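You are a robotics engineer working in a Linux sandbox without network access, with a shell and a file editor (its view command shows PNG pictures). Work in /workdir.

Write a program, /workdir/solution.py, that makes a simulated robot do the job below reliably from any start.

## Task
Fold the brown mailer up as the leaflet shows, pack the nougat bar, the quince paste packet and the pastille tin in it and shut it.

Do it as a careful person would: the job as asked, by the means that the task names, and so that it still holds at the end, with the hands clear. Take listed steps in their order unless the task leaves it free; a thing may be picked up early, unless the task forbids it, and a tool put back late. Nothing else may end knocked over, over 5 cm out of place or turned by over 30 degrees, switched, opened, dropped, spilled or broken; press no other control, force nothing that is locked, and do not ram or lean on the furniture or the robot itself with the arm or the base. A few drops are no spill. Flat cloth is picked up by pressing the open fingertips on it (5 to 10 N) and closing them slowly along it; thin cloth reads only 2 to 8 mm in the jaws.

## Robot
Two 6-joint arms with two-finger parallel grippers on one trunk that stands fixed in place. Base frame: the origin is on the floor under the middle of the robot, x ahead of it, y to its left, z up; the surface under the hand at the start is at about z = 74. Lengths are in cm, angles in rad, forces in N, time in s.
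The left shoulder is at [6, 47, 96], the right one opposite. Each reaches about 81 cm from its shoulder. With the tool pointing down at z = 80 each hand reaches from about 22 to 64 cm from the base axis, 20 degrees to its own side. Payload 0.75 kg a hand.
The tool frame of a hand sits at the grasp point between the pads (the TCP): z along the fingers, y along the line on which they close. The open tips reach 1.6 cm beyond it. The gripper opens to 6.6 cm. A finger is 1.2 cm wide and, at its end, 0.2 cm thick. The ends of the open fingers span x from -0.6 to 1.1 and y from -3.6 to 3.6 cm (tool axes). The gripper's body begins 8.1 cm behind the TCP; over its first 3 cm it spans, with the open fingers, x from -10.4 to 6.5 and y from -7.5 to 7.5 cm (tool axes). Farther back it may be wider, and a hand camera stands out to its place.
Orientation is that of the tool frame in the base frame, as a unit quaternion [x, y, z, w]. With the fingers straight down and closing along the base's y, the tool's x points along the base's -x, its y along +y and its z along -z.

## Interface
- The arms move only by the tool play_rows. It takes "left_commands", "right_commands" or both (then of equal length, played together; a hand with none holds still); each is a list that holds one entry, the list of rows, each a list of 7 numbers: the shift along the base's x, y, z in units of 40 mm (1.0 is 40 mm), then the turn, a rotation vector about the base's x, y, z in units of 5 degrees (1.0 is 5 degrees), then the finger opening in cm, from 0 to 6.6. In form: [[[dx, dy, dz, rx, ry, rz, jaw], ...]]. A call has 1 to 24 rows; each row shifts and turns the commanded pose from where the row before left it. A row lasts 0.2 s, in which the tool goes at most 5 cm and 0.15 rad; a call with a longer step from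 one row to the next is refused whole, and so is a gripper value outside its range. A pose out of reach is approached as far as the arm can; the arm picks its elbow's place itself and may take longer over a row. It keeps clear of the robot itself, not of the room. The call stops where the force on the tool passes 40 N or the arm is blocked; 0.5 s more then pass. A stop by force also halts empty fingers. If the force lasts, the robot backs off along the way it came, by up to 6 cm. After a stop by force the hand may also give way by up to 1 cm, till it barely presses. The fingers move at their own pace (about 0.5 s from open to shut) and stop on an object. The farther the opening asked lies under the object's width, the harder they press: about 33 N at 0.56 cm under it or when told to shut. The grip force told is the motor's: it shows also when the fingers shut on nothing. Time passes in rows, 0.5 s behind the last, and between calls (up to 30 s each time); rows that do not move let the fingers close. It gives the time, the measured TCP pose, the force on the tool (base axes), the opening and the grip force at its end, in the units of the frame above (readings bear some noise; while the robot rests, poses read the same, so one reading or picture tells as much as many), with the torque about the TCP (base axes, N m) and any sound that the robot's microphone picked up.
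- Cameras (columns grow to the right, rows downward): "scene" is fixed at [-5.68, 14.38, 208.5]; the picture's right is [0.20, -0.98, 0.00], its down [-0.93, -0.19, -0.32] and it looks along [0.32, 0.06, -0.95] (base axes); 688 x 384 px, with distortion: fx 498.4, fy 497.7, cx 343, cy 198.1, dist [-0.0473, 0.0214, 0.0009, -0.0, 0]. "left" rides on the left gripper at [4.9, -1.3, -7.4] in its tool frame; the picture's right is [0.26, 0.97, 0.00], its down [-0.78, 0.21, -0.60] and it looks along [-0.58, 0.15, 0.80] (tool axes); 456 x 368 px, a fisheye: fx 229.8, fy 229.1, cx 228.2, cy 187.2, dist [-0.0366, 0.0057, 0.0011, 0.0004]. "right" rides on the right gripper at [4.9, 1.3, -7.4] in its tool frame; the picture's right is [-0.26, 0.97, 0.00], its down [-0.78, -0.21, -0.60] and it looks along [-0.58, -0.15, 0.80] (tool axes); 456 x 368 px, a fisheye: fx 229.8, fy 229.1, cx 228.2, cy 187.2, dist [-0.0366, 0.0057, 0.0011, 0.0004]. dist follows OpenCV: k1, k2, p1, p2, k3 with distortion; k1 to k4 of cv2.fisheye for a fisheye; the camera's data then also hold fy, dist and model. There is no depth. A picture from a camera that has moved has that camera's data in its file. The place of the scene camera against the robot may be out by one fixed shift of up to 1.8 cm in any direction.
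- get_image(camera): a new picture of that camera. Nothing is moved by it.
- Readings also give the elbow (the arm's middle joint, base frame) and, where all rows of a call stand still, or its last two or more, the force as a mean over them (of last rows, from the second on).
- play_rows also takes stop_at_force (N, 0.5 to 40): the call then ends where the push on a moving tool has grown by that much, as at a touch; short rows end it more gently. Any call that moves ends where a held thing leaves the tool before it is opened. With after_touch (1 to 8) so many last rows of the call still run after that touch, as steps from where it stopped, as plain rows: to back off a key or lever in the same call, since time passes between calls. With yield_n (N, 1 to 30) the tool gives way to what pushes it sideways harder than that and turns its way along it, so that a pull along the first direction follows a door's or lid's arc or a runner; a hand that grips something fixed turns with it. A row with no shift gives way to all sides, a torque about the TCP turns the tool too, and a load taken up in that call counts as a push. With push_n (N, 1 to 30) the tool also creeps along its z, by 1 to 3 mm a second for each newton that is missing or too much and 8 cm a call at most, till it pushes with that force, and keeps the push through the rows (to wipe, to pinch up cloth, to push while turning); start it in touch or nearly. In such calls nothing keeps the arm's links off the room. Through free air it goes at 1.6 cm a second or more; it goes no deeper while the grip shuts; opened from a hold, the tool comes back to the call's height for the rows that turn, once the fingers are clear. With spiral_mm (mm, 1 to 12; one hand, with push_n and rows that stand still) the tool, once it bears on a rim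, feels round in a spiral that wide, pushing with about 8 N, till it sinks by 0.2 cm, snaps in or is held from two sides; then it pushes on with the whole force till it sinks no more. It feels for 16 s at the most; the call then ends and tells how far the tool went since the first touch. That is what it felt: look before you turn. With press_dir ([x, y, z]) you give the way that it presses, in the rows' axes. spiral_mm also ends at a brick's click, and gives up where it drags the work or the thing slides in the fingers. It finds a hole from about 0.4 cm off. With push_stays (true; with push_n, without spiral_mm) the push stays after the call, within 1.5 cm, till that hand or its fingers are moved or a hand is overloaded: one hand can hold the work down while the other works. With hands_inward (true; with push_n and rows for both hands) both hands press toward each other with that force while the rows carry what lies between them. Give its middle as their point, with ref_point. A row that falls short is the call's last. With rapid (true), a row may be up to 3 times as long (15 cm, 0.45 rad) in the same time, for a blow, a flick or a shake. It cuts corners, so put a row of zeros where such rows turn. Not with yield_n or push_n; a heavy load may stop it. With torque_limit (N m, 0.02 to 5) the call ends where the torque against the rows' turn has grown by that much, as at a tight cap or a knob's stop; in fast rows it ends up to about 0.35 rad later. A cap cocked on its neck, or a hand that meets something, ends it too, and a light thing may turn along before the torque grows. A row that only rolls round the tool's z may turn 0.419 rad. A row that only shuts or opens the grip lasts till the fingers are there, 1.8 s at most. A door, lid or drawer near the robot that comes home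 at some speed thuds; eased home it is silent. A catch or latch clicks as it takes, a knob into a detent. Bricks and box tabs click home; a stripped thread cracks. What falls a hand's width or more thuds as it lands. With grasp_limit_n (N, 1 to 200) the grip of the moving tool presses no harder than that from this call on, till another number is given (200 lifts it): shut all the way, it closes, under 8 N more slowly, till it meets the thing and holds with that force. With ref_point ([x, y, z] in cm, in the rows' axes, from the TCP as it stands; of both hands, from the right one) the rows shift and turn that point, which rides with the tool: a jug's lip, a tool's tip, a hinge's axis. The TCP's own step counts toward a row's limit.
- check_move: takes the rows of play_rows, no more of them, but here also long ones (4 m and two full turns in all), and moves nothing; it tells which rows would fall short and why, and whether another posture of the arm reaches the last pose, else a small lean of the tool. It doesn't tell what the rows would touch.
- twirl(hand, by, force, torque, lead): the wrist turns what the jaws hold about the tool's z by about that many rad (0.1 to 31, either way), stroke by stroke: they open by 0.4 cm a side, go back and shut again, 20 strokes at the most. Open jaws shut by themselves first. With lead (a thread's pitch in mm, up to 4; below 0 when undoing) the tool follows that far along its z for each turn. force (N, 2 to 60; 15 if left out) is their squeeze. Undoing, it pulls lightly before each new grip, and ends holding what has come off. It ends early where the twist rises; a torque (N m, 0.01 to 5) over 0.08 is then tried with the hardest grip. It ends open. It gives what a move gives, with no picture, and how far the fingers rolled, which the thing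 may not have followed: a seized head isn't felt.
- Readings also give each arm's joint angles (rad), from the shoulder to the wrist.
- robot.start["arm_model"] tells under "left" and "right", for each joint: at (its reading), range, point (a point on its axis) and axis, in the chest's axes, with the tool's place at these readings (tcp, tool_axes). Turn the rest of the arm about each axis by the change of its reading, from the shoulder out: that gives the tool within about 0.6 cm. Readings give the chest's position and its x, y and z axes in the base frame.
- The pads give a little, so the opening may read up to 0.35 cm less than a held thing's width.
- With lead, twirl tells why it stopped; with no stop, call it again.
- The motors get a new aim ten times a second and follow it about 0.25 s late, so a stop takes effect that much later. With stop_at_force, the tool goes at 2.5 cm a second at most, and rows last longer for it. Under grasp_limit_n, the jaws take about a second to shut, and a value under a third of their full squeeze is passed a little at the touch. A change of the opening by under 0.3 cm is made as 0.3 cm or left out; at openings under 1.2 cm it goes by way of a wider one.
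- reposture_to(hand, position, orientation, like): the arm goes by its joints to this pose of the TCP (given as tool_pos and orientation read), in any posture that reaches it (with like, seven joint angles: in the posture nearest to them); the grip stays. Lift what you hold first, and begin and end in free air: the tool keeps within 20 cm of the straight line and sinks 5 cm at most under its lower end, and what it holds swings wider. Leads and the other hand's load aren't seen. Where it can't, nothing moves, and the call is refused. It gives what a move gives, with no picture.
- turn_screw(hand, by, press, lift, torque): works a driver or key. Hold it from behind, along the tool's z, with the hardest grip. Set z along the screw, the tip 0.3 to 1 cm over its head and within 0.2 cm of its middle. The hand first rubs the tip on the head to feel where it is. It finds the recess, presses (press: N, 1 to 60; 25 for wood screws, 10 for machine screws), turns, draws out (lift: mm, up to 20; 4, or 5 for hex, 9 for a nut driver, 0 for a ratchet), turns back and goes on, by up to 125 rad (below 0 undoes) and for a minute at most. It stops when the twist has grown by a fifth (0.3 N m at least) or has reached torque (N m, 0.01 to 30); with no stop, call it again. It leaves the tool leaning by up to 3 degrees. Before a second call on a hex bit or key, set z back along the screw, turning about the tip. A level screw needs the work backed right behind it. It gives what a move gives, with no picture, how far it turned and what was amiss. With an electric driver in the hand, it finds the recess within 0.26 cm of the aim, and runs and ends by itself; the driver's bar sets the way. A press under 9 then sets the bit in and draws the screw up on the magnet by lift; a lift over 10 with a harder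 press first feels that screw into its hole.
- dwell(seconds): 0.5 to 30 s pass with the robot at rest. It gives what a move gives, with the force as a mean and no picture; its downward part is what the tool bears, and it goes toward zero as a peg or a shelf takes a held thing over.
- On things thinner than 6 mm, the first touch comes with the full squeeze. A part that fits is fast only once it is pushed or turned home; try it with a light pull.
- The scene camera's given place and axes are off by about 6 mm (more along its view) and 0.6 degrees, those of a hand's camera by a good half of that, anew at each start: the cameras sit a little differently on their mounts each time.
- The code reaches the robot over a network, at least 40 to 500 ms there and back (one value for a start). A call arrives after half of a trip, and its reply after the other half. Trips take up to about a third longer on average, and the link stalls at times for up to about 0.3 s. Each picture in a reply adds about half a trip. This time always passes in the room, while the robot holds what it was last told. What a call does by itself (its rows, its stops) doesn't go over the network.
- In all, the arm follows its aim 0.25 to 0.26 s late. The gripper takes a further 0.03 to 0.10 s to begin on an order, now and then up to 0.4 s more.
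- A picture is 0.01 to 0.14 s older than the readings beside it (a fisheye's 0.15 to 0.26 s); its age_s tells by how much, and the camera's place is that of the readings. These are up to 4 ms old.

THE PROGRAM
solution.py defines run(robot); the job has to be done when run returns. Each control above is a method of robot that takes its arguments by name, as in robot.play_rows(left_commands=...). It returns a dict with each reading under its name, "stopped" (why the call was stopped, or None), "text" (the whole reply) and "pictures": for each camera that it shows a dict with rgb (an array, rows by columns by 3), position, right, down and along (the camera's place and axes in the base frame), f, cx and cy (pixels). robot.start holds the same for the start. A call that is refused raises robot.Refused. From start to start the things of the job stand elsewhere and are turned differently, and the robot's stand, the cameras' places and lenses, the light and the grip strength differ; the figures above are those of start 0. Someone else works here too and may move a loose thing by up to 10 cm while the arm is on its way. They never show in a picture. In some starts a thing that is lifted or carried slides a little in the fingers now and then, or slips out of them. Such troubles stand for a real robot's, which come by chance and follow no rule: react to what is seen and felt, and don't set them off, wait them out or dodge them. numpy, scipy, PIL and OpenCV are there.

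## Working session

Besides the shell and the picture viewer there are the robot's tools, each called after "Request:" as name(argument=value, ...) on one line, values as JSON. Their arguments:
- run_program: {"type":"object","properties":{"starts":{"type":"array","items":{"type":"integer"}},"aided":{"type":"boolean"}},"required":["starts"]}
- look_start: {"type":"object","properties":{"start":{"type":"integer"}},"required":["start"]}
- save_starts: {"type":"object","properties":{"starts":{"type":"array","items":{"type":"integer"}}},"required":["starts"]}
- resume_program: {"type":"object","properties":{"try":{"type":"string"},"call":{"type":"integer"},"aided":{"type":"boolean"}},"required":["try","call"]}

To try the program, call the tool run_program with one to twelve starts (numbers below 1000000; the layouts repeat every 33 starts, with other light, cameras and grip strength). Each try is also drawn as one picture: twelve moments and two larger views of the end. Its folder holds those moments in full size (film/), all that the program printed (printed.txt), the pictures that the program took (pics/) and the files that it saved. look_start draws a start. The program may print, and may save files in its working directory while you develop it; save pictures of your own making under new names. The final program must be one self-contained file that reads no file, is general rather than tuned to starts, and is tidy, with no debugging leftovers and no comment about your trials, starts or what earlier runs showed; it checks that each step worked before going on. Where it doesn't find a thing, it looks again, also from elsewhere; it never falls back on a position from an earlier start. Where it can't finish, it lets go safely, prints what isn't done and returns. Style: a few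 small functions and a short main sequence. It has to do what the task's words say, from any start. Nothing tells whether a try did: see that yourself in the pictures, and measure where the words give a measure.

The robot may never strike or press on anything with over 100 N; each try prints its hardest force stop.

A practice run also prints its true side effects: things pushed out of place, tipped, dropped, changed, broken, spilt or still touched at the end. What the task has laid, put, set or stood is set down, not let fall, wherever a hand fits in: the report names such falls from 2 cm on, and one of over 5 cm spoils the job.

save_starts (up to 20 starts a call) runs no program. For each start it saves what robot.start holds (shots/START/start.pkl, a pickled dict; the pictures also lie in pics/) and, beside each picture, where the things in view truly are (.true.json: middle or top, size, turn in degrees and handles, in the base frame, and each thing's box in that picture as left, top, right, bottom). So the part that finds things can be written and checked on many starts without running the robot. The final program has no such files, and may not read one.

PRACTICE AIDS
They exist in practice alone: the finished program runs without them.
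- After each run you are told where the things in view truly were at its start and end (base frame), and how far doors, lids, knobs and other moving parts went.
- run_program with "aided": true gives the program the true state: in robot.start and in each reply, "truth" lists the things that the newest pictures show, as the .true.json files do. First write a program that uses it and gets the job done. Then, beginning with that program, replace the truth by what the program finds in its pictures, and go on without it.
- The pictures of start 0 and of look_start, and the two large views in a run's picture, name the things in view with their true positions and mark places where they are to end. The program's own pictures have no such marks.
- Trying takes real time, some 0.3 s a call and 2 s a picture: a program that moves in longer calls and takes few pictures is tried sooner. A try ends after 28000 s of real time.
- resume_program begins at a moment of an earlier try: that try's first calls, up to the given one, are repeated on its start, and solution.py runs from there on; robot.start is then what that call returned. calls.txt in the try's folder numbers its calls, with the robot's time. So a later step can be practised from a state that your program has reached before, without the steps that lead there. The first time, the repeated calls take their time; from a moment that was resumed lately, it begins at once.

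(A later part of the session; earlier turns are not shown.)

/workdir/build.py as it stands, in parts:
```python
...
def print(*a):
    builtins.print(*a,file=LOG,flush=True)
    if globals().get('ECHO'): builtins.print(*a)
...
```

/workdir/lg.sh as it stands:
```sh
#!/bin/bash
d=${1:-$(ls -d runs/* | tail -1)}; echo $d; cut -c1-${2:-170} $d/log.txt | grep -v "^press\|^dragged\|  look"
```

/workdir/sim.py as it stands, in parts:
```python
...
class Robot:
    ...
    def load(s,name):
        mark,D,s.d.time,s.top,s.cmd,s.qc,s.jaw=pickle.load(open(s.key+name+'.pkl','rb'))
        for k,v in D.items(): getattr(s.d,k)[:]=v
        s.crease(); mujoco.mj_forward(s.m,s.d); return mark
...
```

```bash
cd /workdir && ./lg.sh runs/023_start125 190 | grep -v "^down\|^off" | sed 's/ F \[[^]]*\]//'
```

```text
runs/023_start125
== end call 176 t 304.3
== rears call 176 t 304.3
ear 60 r [11.3  2.4  1.9] e [ 0.2 -0.3 -0.3] box[-0.9  1.1 -0.3] Rbe=78 F=72 B=72 Rw=23? lid=-31?
ear 110 r [8.2 1.9 2. ] e [ 0.1 -0.3 -0.2] box[-1.   1.1 -0.3] Rbe=115 F=72 B=71 Rw=23? lid=-31?
ear 142 r [6.5 2.9 2.1] e [ 0.1 -0.3 -0.1] box[-1.   1.1 -0.3] Rbe=137 F=72 B=68 Rw=28 lid=-31?
out r [17.9  1.   6.3] e [-0.1 -0.1  0.3] box[-0.  -0.2  0.7] Rbe=71 F=72 B=67 Rw=28? lid=-31?
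ear 60 r [10.2 -3.1  2.2] e [-0.9 -0.4  0. ] box[-0.1 -0.2  0.7] Rfe=75 Rbe=71 F=76 B=67 Rw=28? lid=-31?
ear 110 r [ 7.1 -2.5  2.2] e [-1.  -0.4  0. ] box[-0.1 -0.2  0.7] Rfe=123 Rbe=71 F=70 B=67 Rw=28? lid=-31?
ear 142 r [ 5.5 -3.5  2.1] e [-0.9 -0.3 -0.1] box[-0.1 -0.2  0.7] Rfe=149 Rbe=71 F=68 B=67 Rw=28? lid=-31?
out r [17.8 -2.4  6.5] e [-1.1  0.   0.5] box[-0.2 -0.2  0.3] Rfe=78 Rbe=71 F=68 B=67 Rw=28? lid=-31?
== rside call 203 t 344.6
in 2.47 r [20.2  0.2  1.3] e [-0.2  0.2 -0. ] box[-0.2 -0.   0.3] Rfe=78 Rbe=71 F=68 B=67 Rw=28? lid=-31?
lift (20, 4, 'j') 0.0 r [16.3  0.1  7.6] e [-0.7  0.1 -0.9] box[-0.2 -0.   0.3] Rfe=78 Rbe=71 F=68 B=67 Rw=28? lid=-31?
in 3.71 r [21.   0.1  0.7] e [ 0.6  0.1 -0.3] box[-0.2 -0.1 -0.9] Rfe=78 Rbe=71 F=68 B=67 Rw=28? lid=-31?
lift (20, 6, 'j') 0.0 r [16.7 -0.   7.9] e [-0.4 -0.  -0.2] box[-0.2 -0.1 -0.9] Rfe=78 Ri=16 Rbe=71 F=68 B=67 Rw=28? lid=-31?
== rroll call 227 t 383.1
roll r [19.7 -0.   1.2] e [ 0.2 -0.  -0.5] box[-0.2 -0.1 -0.3] Rfe=78 Ri=17 Rbe=71 F=68 B=67 Rw=28? lid=-31?
roll r [17.2  0.1  3.1] e [ 0.1  0.1 -0.6] box[-0.2 -0.1 -0.3] Ro=6 Rt=2 Rfe=78 Ri=19 Rbe=71 F=68 B=67 Rw=28? lid=-31?
roll r [13.7  0.3  4.3] e [ 0.3  0.3 -1. ] box[-0.2 -0.1 -0.3] Ro=26 Rfe=78 Ri=18 Rbe=71 F=68 B=67 Rw=28? lid=-31?
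roll r [11.3  0.4  4.8] e [ 0.5  0.4 -1.4] box[-0.2 -0.1 -0.3] Ro=46 Rfe=78 Ri=14 Rbe=71 F=68 B=67 Rw=28? lid=-31?
roll r [9.  0.3 5.4] e [ 0.4  0.3 -1.2] box[-0.2 -0.1 -0.3] Ro=74 Rt=-4 Rfe=82 Rbe=82 F=68 B=66 Rw=28? lid=-31?
roll r [ 7.2 -0.3  4.9] e [-0.3 -0.3 -0.7] box[-0.2 -0.1 -0.3] Ro=91 Rfe=91 Ri=6 Rbe=91 F=68 B=66 Rw=28? lid=-31?
roll r [ 6.9 -0.6  4. ] e [-0.7 -0.6  0.2] box[-0.2 -0.1 -0.3] Ro=97 Rfe=109 Ri=12 Rbe=107 F=67 B=66 Rw=28? lid=-31?
roll r [ 6.8 -0.5  4.1] e [-1.4 -0.5  1.4] box[-0.2 -0.1 -0.3] Ro=109 Rt=-7 Rfe=150 Ri=-11 Rbe=145 F=62 B=60 Rw=28? lid=-31?
roll r [ 7.1 -0.5  4. ] e [-1.7 -0.5  1.4] box[-0.2 -0.1 -0.3] Ro=113 Rt=-12 Rfe=149 Ri=-18 Rbe=146 F=54 B=53 Rw=28? lid=-31?
pinch r [ 7.1 -0.5  4. ] e [-1.7 -0.5  1.4] box[-0.2 -0.1 -0.3] Ro=114 Rt=-28 Rfe=150 Ri=-3 Rbe=147 F=54 B=52 Rw=28? lid=-31?
opening 1.42
open r [ 7.5 -0.5  3.4] e [-1.3 -0.5  0.8] box[-0.2 -0.1 -0.3] Ro=121 Rt=-19 Rfe=161 Ri=-29 Rbe=158 F=50 B=49 Rw=28? lid=-31?
out r [ 8.6 -0.2 11. ] e [-0.2 -0.2 -0.6] box[-0.2 -0.1 -0.3] Ro=87 Rt=-7 Rfe=90 Rbe=88 F=58 B=56 Rw=28? lid=-31?
== last call 253 t 412.7
time 412.7
```

```bash
cd /workdir
cat fitfric.py fitk.py | cut -c1-220; head -c 700 runs/024_start59/calls.txt; ls runs/024_start59; python - <<'E'
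import pickle,glob,numpy as np
np.set_printoptions(suppress=True,precision=1,linewidth=200)
for f in sorted(glob.glob('runs/022_*/marks.pkl')):
    M=pickle.load(open(f,'rb'))
    for k in list(M)[1:3]: print(f[9:18],k,*[M[k]['arm'][h]['sag']*1000 for h in('left','right')])
E
```

```text
import sys,pickle,numpy as np
from kin import *
np.set_printoptions(suppress=True,precision=1,linewidth=200)
D=pickle.load(open(sys.argv[1]+'/data.pkl','rb'))
TIP=np.array([0.25,0,1.6]); idx=[0,1,3,4,5,6]
for h in ['left','right']:
    A=Arm(D[0]['rep']['arm_model'][h],np.array([0,0,96.]))
    E=[];Q=[];QC=[];G=[];C=[];tags=[]
    for d in D:
        if d['tag'] in('pic','big'): continue
        r=d['rep']; q=np.array(r[h+'_joint angles'])[idx]; p,R,J=A.fk(q)
        qc,_=A.ik(d['cmd'][h][0]-d['cmd'][h][1]@TIP,d['cmd'][h][1],q)
        E.append(qc-q);Q.append(q);QC.append(qc);G.append(J[2]); C.append(p+R@TIP-d['cmd'][h][0]); tags.append(d['tag'])
    E,Q,QC,G,C=map(np.array,(E,Q,QC,G,C)); dQ=np.diff(Q,axis=0); E=E[1:];G=G[1:]
    print(h,'cart err std',C.std(0)*10,'mean',C.mean(0)*10,'max',np.abs(C).max(0)*10)
    for j in range(6):
        m=np.abs(dQ[:,j])>0.012; s=np.sign(dQ[m,j])
        for Xm in (np.c_[s,s*0+1],np.c_[s,s*0+1,G[m,j]/50,s*G[m,j]/50]):
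            w=np.linalg.lstsq(Xm,E[m,j]*1000,rcond=None)[0]; print(j,m.sum(),w,'res',np.std(E[m,j]*1000-Xm@w).round(1),end='   |  ')
        print()
    if h=='right':
        j=1; o=np.argsort(dQ[:,j]); print([(int(dQ[i,j]*1000),int(E[i,j]*1000),int(Q[i+1,j]*100),tags[i+1][0]) for i in o])
import sys,pickle,numpy as np
from motion import *
np.set_printoptions(suppress=True,precision=2,linewidth=200)
D=pickle.load(open(sys.argv[1]+'/data.pkl','rb'))
for h in HANDS:
    A=Arm(D[0]['rep'],h); rows=[]
    for d in D:
        if d['tag'] in('pic','big'): continue
        r=d['rep']; A.read(r); p,R,J=A.fk(A.q)
        qc,_=A.ik(d['cmd'][h][0],d['cmd'][h][1],A.q)
        J=J.copy(); J[:3]=(J[:3]+np.cross(J[3:].T,-R@TIP).T)/100
        rows.append((J,qc-A.q,np.array(r[h+'_force']),np.array(r[h+'_torque']),d['tag']))
    F=np.concatenate([r[2] for r in rows]); print(h,'F std',F.std())
    for name,f in (('inv6',lambda J:np.linalg.inv(J.T)[:3]),('pinv',lambda J:np.linalg.pinv(J[:3].T)),('inv3',lambda J:np.c_[np.linalg.inv(J[:3,:3].T),np.zeros((3,3))])):
        M=np.vstack([np.c_[f(J)*e,f(J)] for J,e,*_ in rows]); w=np.linalg.lstsq(M,F,rcond=None)[0]; print(name,w,'res',np.std(F-M@w).round(2))
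    if h=='right':
        for J,e,f,m,t in rows[8:40:2]: print(t,(e*1000).round(),f,m,(J.T@np.r_[f,m]).round(1))
1 2.3 s play_rows
2 2.3 s get_image
3 2.5 s get_image
4 6.8 s play_rows
5 6.9 s get_image
6 7.0 s get_image
7 12.6 s play_rows
8 13.7 s play_rows
9 13.8 s get_image
10 13.9 s get_image
11 14.9 s get_image
12 18.9 s play_rows
13 20.3 s play_rows
14 22.3 s play_rows
15 24.5 s play_rows
16 25.9 s play_rows
17 27.3 s play_rows
18 27.4 s get_image
19 27.6 s get_image
20 27.7 s get_image
21 27.9 s get_image
22 29.1 s play_rows
23 30.5 s play_rows
24 32.5 s play_rows
25 34.3 s play_rows
26 35.7 s play_rows
27 37.1 s play_rows
28 37.2 s get_image
29 37.3 s get_image
30 37.5 s get_image
31 37.6 s get_image
32 39.8 s play_rows
33 41.4 s play_rows
34 43.4 s play_rows
35 45.2 s play_rows
36 45.2 s get_icalls.txt
film
film.png
log.txt
marks.pkl
pics
printed.txt
solution.py
views.pkl
start105/ front [ -9.5   4.3 -20.   21.    5.8 -28.3] [  0.2 -10.8  32.4  -8.  -35.2  -4.3]
start105/ wing [-17.   -3.9 -50.6  -5.3  32.3  -6.1] [ -1.6 -13.1  49.8  16.  -65.9  -7.4]
start125/ front [  4.4   6.   -3.8  13.1 -13.9  -8.4] [  6.5  15.  -29.5 -13.9  -0.2  15. ]
start125/ wing [  1.2  35.9 -80.5 -81.1  91.3  76.8] [ -1.6 -14.7   6.8   3.   -2.1   0.3]
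start26/m front [  4.5   2.1  -4.8   5.5 -10.9  -5.2] [  3.2  16.   -0.   -5.8 -21.9   3.8]
start26/m wing [ -2.5  -6.2 -28.2   3.8  12.5  -7.5] [ -5.7 -18.4  69.9  20.9 -87.   -3.4]
start39/m front [  3.2   2.3 -14.7   4.    0.9  -3.9] [  3.1  15.   19.6  -5.9 -38.4   0.9]
start59/m front [ -4.5   0.7 -10.4   5.2  -4.3  -8.4] [ 3.8 -3.6  4.8 -9.9 -8.7  5.3]
start6/ma front [  1.7 -20.5   7.3  15.   -5.1 -12.9] [  6.6   0.4  -6.5 -13.7  -1.1  12.6]
start72/m front [ -2.8  -9.    4.9  19.1 -10.1 -24.1] [ -1.6   1.7  37.3  -1.2 -50.1 -12. ]
start92/m front [ 3.2 -4.2 -3.2 11.1 -8.7 -9.3] [  4.   13.8 -14.8  -8.9 -12.9   1.4]
```

```bash
cd /workdir; ls
```

```text
build.py
cam.py
comp.py
dev.py
exp.py
exp2.py
exp_.py
fake.py
fing.py
fing2.py
fing3.py
fitfric.py
fitk.py
hands.py
jt.py
kin.py
l.sh
lg.sh
lib0.py
loc.py
log.txt
mk.py
mont.py
motion.py
parts
pics
pnp.py
prim.py
rq.py
runs
shots
sim.py
solution.py
start0
tmp
top.py
vision.py
vt.py
```

```bash
cd /workdir; cat motion.py; cat hands.py
```

```text
import numpy as np
import cv2
from scipy.optimize import least_squares
from scipy.spatial.transform import Rotation as Rot

X, Y, Z = np.eye(3)
HANDS = ('left', 'right')
JOINTS = [0, 1, 3, 4, 5, 6]                 # the readings list one joint that is fixed
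TIP = np.array([0.4, 0.0, 1.55])            # middle of the fingers' ends, in tool axes
SLACK = np.array([0.003, 0.016, 0.008, 0.002, 0.005, 0.002])   # lag of each joint by friction, rad


class Failed(Exception):
    pass


def unit(v):
    return np.asarray(v, float) / np.linalg.norm(v)


def turn(axis, deg):
    return cv2.Rodrigues(unit(axis) * np.radians(deg))[0]


def frame(z, y):
    z = unit(z)
    y = unit(y - z * np.dot(y, z))
    return np.column_stack([np.cross(y, z), y, z])


def rotvec(R):
    return Rot.from_matrix(R).as_rotvec()


class Arm:
    """Kinematics of one arm, and what it was last told."""

    def __init__(self, start, hand):
        model, chest = start['arm_model'][hand], np.array(start['chest position'])
        self.q0 = np.array(model['at'])[JOINTS]
        self.range = np.array(model['range'])[JOINTS]
        self.points = np.array(model['point'])[JOINTS] + chest
        self.axes = np.array([unit(model['axis'][j]) for j in JOINTS])
        self.cross = [np.cross(np.eye(3), a) for a in self.axes]
        self.R0 = Rot.from_matrix(np.array(model['tool_axes']).T).as_matrix()
        self.tip0 = np.array(model['tcp']) + chest + self.R0 @ TIP
        self.hand = hand
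        self.zero = np.zeros(6)             # true joint angles less their readings
        self.sag = np.zeros(6)              # command less reading, apart from friction
        self.way = np.zeros(6)              # the way each joint last turned
        self.crept = False                  # force control has shifted the command
        self.read(start)
        self.told = self.q.copy()
        self.aim = self.pose()
        self.jaw = min(6.6, self.opening)

    def read(self, reply):
        R = Rot.from_quat(reply[self.hand + '_orientation']).as_matrix()
        q = np.array(reply[self.hand + '_joint angles'])[JOINTS]
        self.q = self.ik(reply[self.hand + '_tool_pos'] + R @ TIP, R, q)[0] if abs(q[4]) > 0.3 else q
        self.opening = reply[self.hand + '_opening']
        self.force = np.array(reply[self.hand + '_force'])

    def fk(self, q):
        R, t, points, axes = np.eye(3), np.zeros(3), [], []
        for a, K, p, d in zip(self.axes, self.cross, self.points, q - self.q0):
            points.append(R @ p + t)
            axes.append(R @ a)
            step = np.eye(3) + np.sin(d) * K + (1 - np.cos(d)) * K @ K
            t, R = t + R @ (p - step @ p), R @ step
        tip, axes = R @ self.tip0 + t, np.array(axes)
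        return tip, R @ self.R0, np.vstack([np.cross(axes, tip - np.array(points)).T, axes.T])

    def ik(self, tip, R, q):
        for _ in range(60):
            p, S, J = self.fk(q)
            miss = np.r_[tip - p, 20 * rotvec(R @ S.T)]
            if np.abs(miss).max() < 2e-3:
                break
            J[3:] *= 20
            d = np.linalg.solve(J.T @ J + 0.05 * np.eye(6), J.T @ miss)
            q = q + d * min(1, 0.3 / np.abs(d).max())
        return q, np.abs(miss).max()

    def posture(self, tip, R):
        """Joint angles for a pose, with the wrist bent the usual way; None if it is out of reach."""
        for roll, spin in ((0, 0), (0, 2), (0, -2), (1.5, -1), (-1.5, 1)):
            q, miss = self.ik(tip, R, np.array([0.8 if self.hand == 'right' else -0.8, 0.5, 1.3, roll, 1.2, spin]))
            if q[4] < 0:
                q = q * [1, 1, 1, 1, -1, 1] + [0, 0, 0, np.pi, 0, np.pi]
            q = (q + np.pi) % (2 * np.pi) - np.pi
            if miss < 0.1 and self.allows(q, 0.03):
                return q
        return None

    def allows(self, q, margin=0):
        return np.all(q - self.zero > self.range[:, 0] + margin) and np.all(q - self.zero < self.range[:, 1] - margin)

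    def pose(self):
        return self.fk(self.q + self.zero)[:2]

    def follow(self, shift):
        """Book a shift of the command that force control has made."""
        tip, R, _ = self.fk(self.told)
        self.told, self.aim = self.ik(tip + shift, R, self.told)[0], (self.aim[0] + shift, self.aim[1])

    def commands(self, poses, lead=True):
        """Joint commands that lead the soft, rubbing joints through these true poses."""
        q, mark, out = self.q + self.zero, self.q + self.zero, []
        for tip, R, _ in poses:
            q, miss = self.ik(tip, R, q)
            if miss > 0.3 or not self.allows(q):
                raise Failed(f'the {self.hand} hand cannot reach {np.round(tip)} {miss:.1f} {q.round(2)}')
            moved = (np.abs(q - mark) > 0.003) & lead
            self.way = np.where(moved, np.sign(q - mark), self.way)
            mark = np.where(moved, q, mark)
            out.append((q - self.zero + self.sag + SLACK * self.way, self.way))
        return out


def spread(paths, step, angle):
    """Cut the hands' paths of (tip, R, jaw) into common steps."""
    n = max(map(len, paths.values()))
    paths = {h: p + [p[-1]] * (n - len(p)) for h, p in paths.items()}
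    out = {h: [] for h in paths}
    for k in range(1, n):
        legs = {h: (p[k][0] - p[k - 1][0], rotvec(p[k][1] @ p[k - 1][1].T)) for h, p in paths.items()}
        m = int(max(max(np.linalg.norm(d) / step, np.linalg.norm(w) / angle) for d, w in legs.values()) + 0.999) or 1
        for h, (d, w) in legs.items():
            tip, R, jaw = paths[h][k - 1]
            out[h] += [(tip + d * t, Rot.from_rotvec(w * t).as_matrix() @ R, jaw * (1 - t) + paths[h][k][2] * t)
                       for t in np.arange(1, m + 1) / m]
    return out


class Body:
    """Both arms, moved by the true poses of their fingertips."""

    def __init__(self, robot):
        self.robot = robot
        self.arm = {h: Arm(robot.start, h) for h in HANDS}
        self.heard = ''

    def note(self, reply):
        for arm in self.arm.values():
            arm.read(reply)
        self.heard += reply['text']

    def move(self, paths, step=2.5, angle=0.11, rest=0, free=False, lead=True, **force):
        """Take each hand through its waypoints (tip, R, jaw); None or a missing item stays as it was."""
        full = {}
        for h, path in paths.items():
            full[h] = [(*self.arm[h].aim, self.arm[h].jaw)]
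            for point in path:
                point = tuple(point) + (None,) * (3 - len(point))
                full[h].append(tuple(a if b is None else b for a, b in zip(full[h][-1], point)))
        poses = {h: p + p[-1:] * rest for h, p in spread(full, step, angle).items()}
        plan = {h: self.arm[h].commands(p, lead) for h, p in poses.items()}
        before = {h: self.arm[h].q for h in paths}
        rows = {h: self.rows(self.arm[h], plan[h], poses[h]) for h in paths}
        for k in range(0, len(next(iter(rows.values()))), 24):
            reply = self.robot.play_rows(**{h + '_commands': [r[k:k + 24]] for h, r in rows.items()}, **force)
            self.note(reply)
            if reply['stopped'] or 'out of reach' in reply['text']:
                for h in paths:
                    arm = self.arm[h]
                    arm.told, arm.aim, arm.way = arm.q.copy(), arm.pose(), np.zeros(6)
                    arm.crept = False
                print('STOP', reply['stopped'] or [v for k, v in reply.items() if 'reach' in k])
                return False
        for h in paths:
            arm = self.arm[h]
            arm.told, arm.aim, arm.jaw = plan[h][-1][0], poses[h][-1][:2], poses[h][-1][2]
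            off = arm.pose()[0] - arm.aim[0]
            if 'push_n' in force:
                arm.follow(unit(force['press_dir']) * (off @ unit(force['press_dir'])))
                arm.crept = True
            elif free and arm.crept:
                arm.follow(off)
                arm.crept = False
            elif free:
                lag = arm.told - arm.q
                sliding = (arm.q - before[h]) * arm.way > 0.002
                arm.sag = np.where(sliding, lag - SLACK * arm.way, np.clip(arm.sag, lag - SLACK, lag + SLACK))
        return True

    def swing(self, hand, tip, R):
        """Waypoints to a pose by way of the joints, so that the wrist turns the way it can."""
        arm = self.arm[hand]
        q0, q1 = arm.q + arm.zero, arm.posture(tip, R)
        if q1 is None:
            raise Failed(f'the {hand} hand cannot reach {np.round(tip)}')
        path = []
        for t in np.linspace(0, 1, int(np.abs(q1 - q0).max() / 0.1) + 2)[1:]:
            p, S, _ = arm.fk(q0 + t * (q1 - q0))
            path.append((np.r_[p[:2], max(p[2], arm.aim[0][2] * (1 - t) + tip[2] * t)], S))
        return path

    @staticmethod
    def rows(arm, plan, poses):
        rows, (p0, R0, _) = [], arm.fk(arm.told)
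        for (q, _), (_, _, jaw) in zip(plan, poses):
            p, R, _ = arm.fk(q)
            shift, spin = (p - R @ TIP) - (p0 - R0 @ TIP), rotvec(R @ R0.T)
            cut = min(1, 4.9 / (np.linalg.norm(shift) + 1e-9), 0.148 / (np.linalg.norm(spin) + 1e-9))
            rows.append([float(v) for v in (*shift * cut / 4, *np.degrees(spin) * cut / 5, np.clip(jaw, 0, 6.6))])
            R1 = Rot.from_rotvec(spin * cut).as_matrix() @ R0
            p0, R0 = p0 - R0 @ TIP + shift * cut + R1 @ TIP, R1
        return rows
SIDE = {'left': -1, 'right': 1}
OTHER = {'left': 'right', 'right': 'left'}


def tool(lean, tilt, eye=-Y):
    """Tool axes: the fingers lean `tilt` degrees off the vertical toward `lean`, the camera is on the side `eye`."""
    z = unit([*lean, 0]) * np.sin(np.radians(tilt)) - Z * np.cos(np.radians(tilt))
    return frame(z, np.cross(z, eye))


def polar(r, deg):
    return r * np.array([np.cos(np.radians(deg)), np.sin(np.radians(deg))])


def finger(point, R, jaw, side):
    """The waypoint that puts the tip of the finger toward `side` on a point."""
    return np.asarray(point, float) - R[:, 1] * np.sign(R[:, 1] @ side) * jaw / 2, R, jaw


class Hands(Body):
    """Moves in the mailer's frame. Points are given for the right hand, and mirrored for the left."""

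    def __init__(self, robot):
        super().__init__(robot)
        self.x = unknown()
        for hand, arm in self.arm.items():
            self.x[hand + ' mount'] = camera_mount([View(hand, robot.start['pictures'][hand], arm)])

    def axes(self, hand):
        return turn(Z, self.x['pose'][3]) * [SIDE[hand], 1, 1]

    def at(self, hand):
        return (self.arm[hand].pose()[0] - self.x['pose'][:3]) @ self.axes(hand)

    def aim(self, hand):
        return (self.arm[hand].aim[0] - self.x['pose'][:3]) @ self.axes(hand)

    def placed(self, hand, path):
        B, out = self.axes(hand), []
        for p, R, jaw in (tuple(w) + (None,) * (3 - len(w)) for w in path):
            out.append((None if p is None else self.x['pose'][:3] + B @ p,
                        None if R is None else B @ R * [1, SIDE[hand], 1], jaw))
        return out

    def go(self, hand, *path, **how):
        if 'press_dir' in how:
            how['press_dir'] = [float(v) for v in self.axes(hand) @ how['press_dir']]
        return self.move({hand: self.placed(hand, path)}, **how)

    def fly(self, hand, first, *path):
        """A quick move through free air."""
        tip, R, jaw = self.placed(hand, [first])[0]
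        way = [(*w, jaw) for w in self.swing(hand, tip, R)] + self.placed(hand, path)
        return self.move({hand: way}, step=4, angle=0.14, free=True)

    def view(self, camera):
        return View(camera, self.picture(camera), self.arm.get(camera))

    def picture(self, camera):
        return self.robot.get_image(camera=camera)['pictures'][camera]

    def look(self, *hands, creases={}):
        """Find the mailer again: roughly from above, then closely with these hands' cameras."""
        views = [self.view(c) for c in ('scene', *hands)]
        self.x, _ = fit(views[:1], self.x, {'pose': [2, 2, 0.001, 6]}, (12, 7, 4, 2.5))
        self.x, support = fit(views, self.x, {'pose': [0.5, 0.5, 0.001, 1.5], **creases}, (8, 4, 2.5))
        return support

    def calibrate(self):
        """Find the joints' offsets from pictures of the flat blank."""
        views = []
        for point, R in (((13, -3, 12), tool((-1, 0), 5)), ((17, 6, 7), tool((-1, 0), 40)),
                         ((14, 0, 10), tool((-1, 0.5), 15, (1, 0, 0)))):
            self.move({h: [(*w, 6.6) for w in self.swing(h, *self.placed(h, [(point, R)])[0][:2])] for h in HANDS},
                      step=4, angle=0.14, rest=1, free=True)
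            views += [self.view(h) for h in HANDS]
        for hand in HANDS:
            self.x[hand + ' mount'] = camera_mount([v for v in views if v.name == hand])
        self.x, support = fit(views, self.x, {'pose': [1, 1, 0.001, 2], 'left joints': 0.03, 'right joints': 0.03},
                              (30, 20, 12, 6, 3, 2.5))
        for hand, arm in self.arm.items():
            arm.zero = self.x[hand + ' joints']
            arm.aim = arm.pose()
        self.x, _ = fit([self.view('scene')], self.x, {'scene': [1.3, 1.3, 1.3, 0.01, 0.01, 0.01]}, (16, 10, 6, 3, 2.5))
        return support

    def hold(self, hand, u, v, R, jaw=0, force=13):
        """Press the card on the table with the fingertips, and keep it so."""
        self.fly(hand, ((u, v, 10), R, jaw))
        self.go(hand, ((u, v, 0.7),), free=True, rest=1)
        self.go(hand, (None,), rest=6, push_n=force, press_dir=-Z, push_stays=True)

    def up(self, hand, by=(0, 0, 9)):
        start = self.aim(hand)
        self.go(hand, (start + 3 * unit(by),), step=0.7, free=True)
        self.go(hand, (np.r_[start[:2], self.aim(hand)[2] - 3 * unit(by)[2]] + by,), free=True)
```

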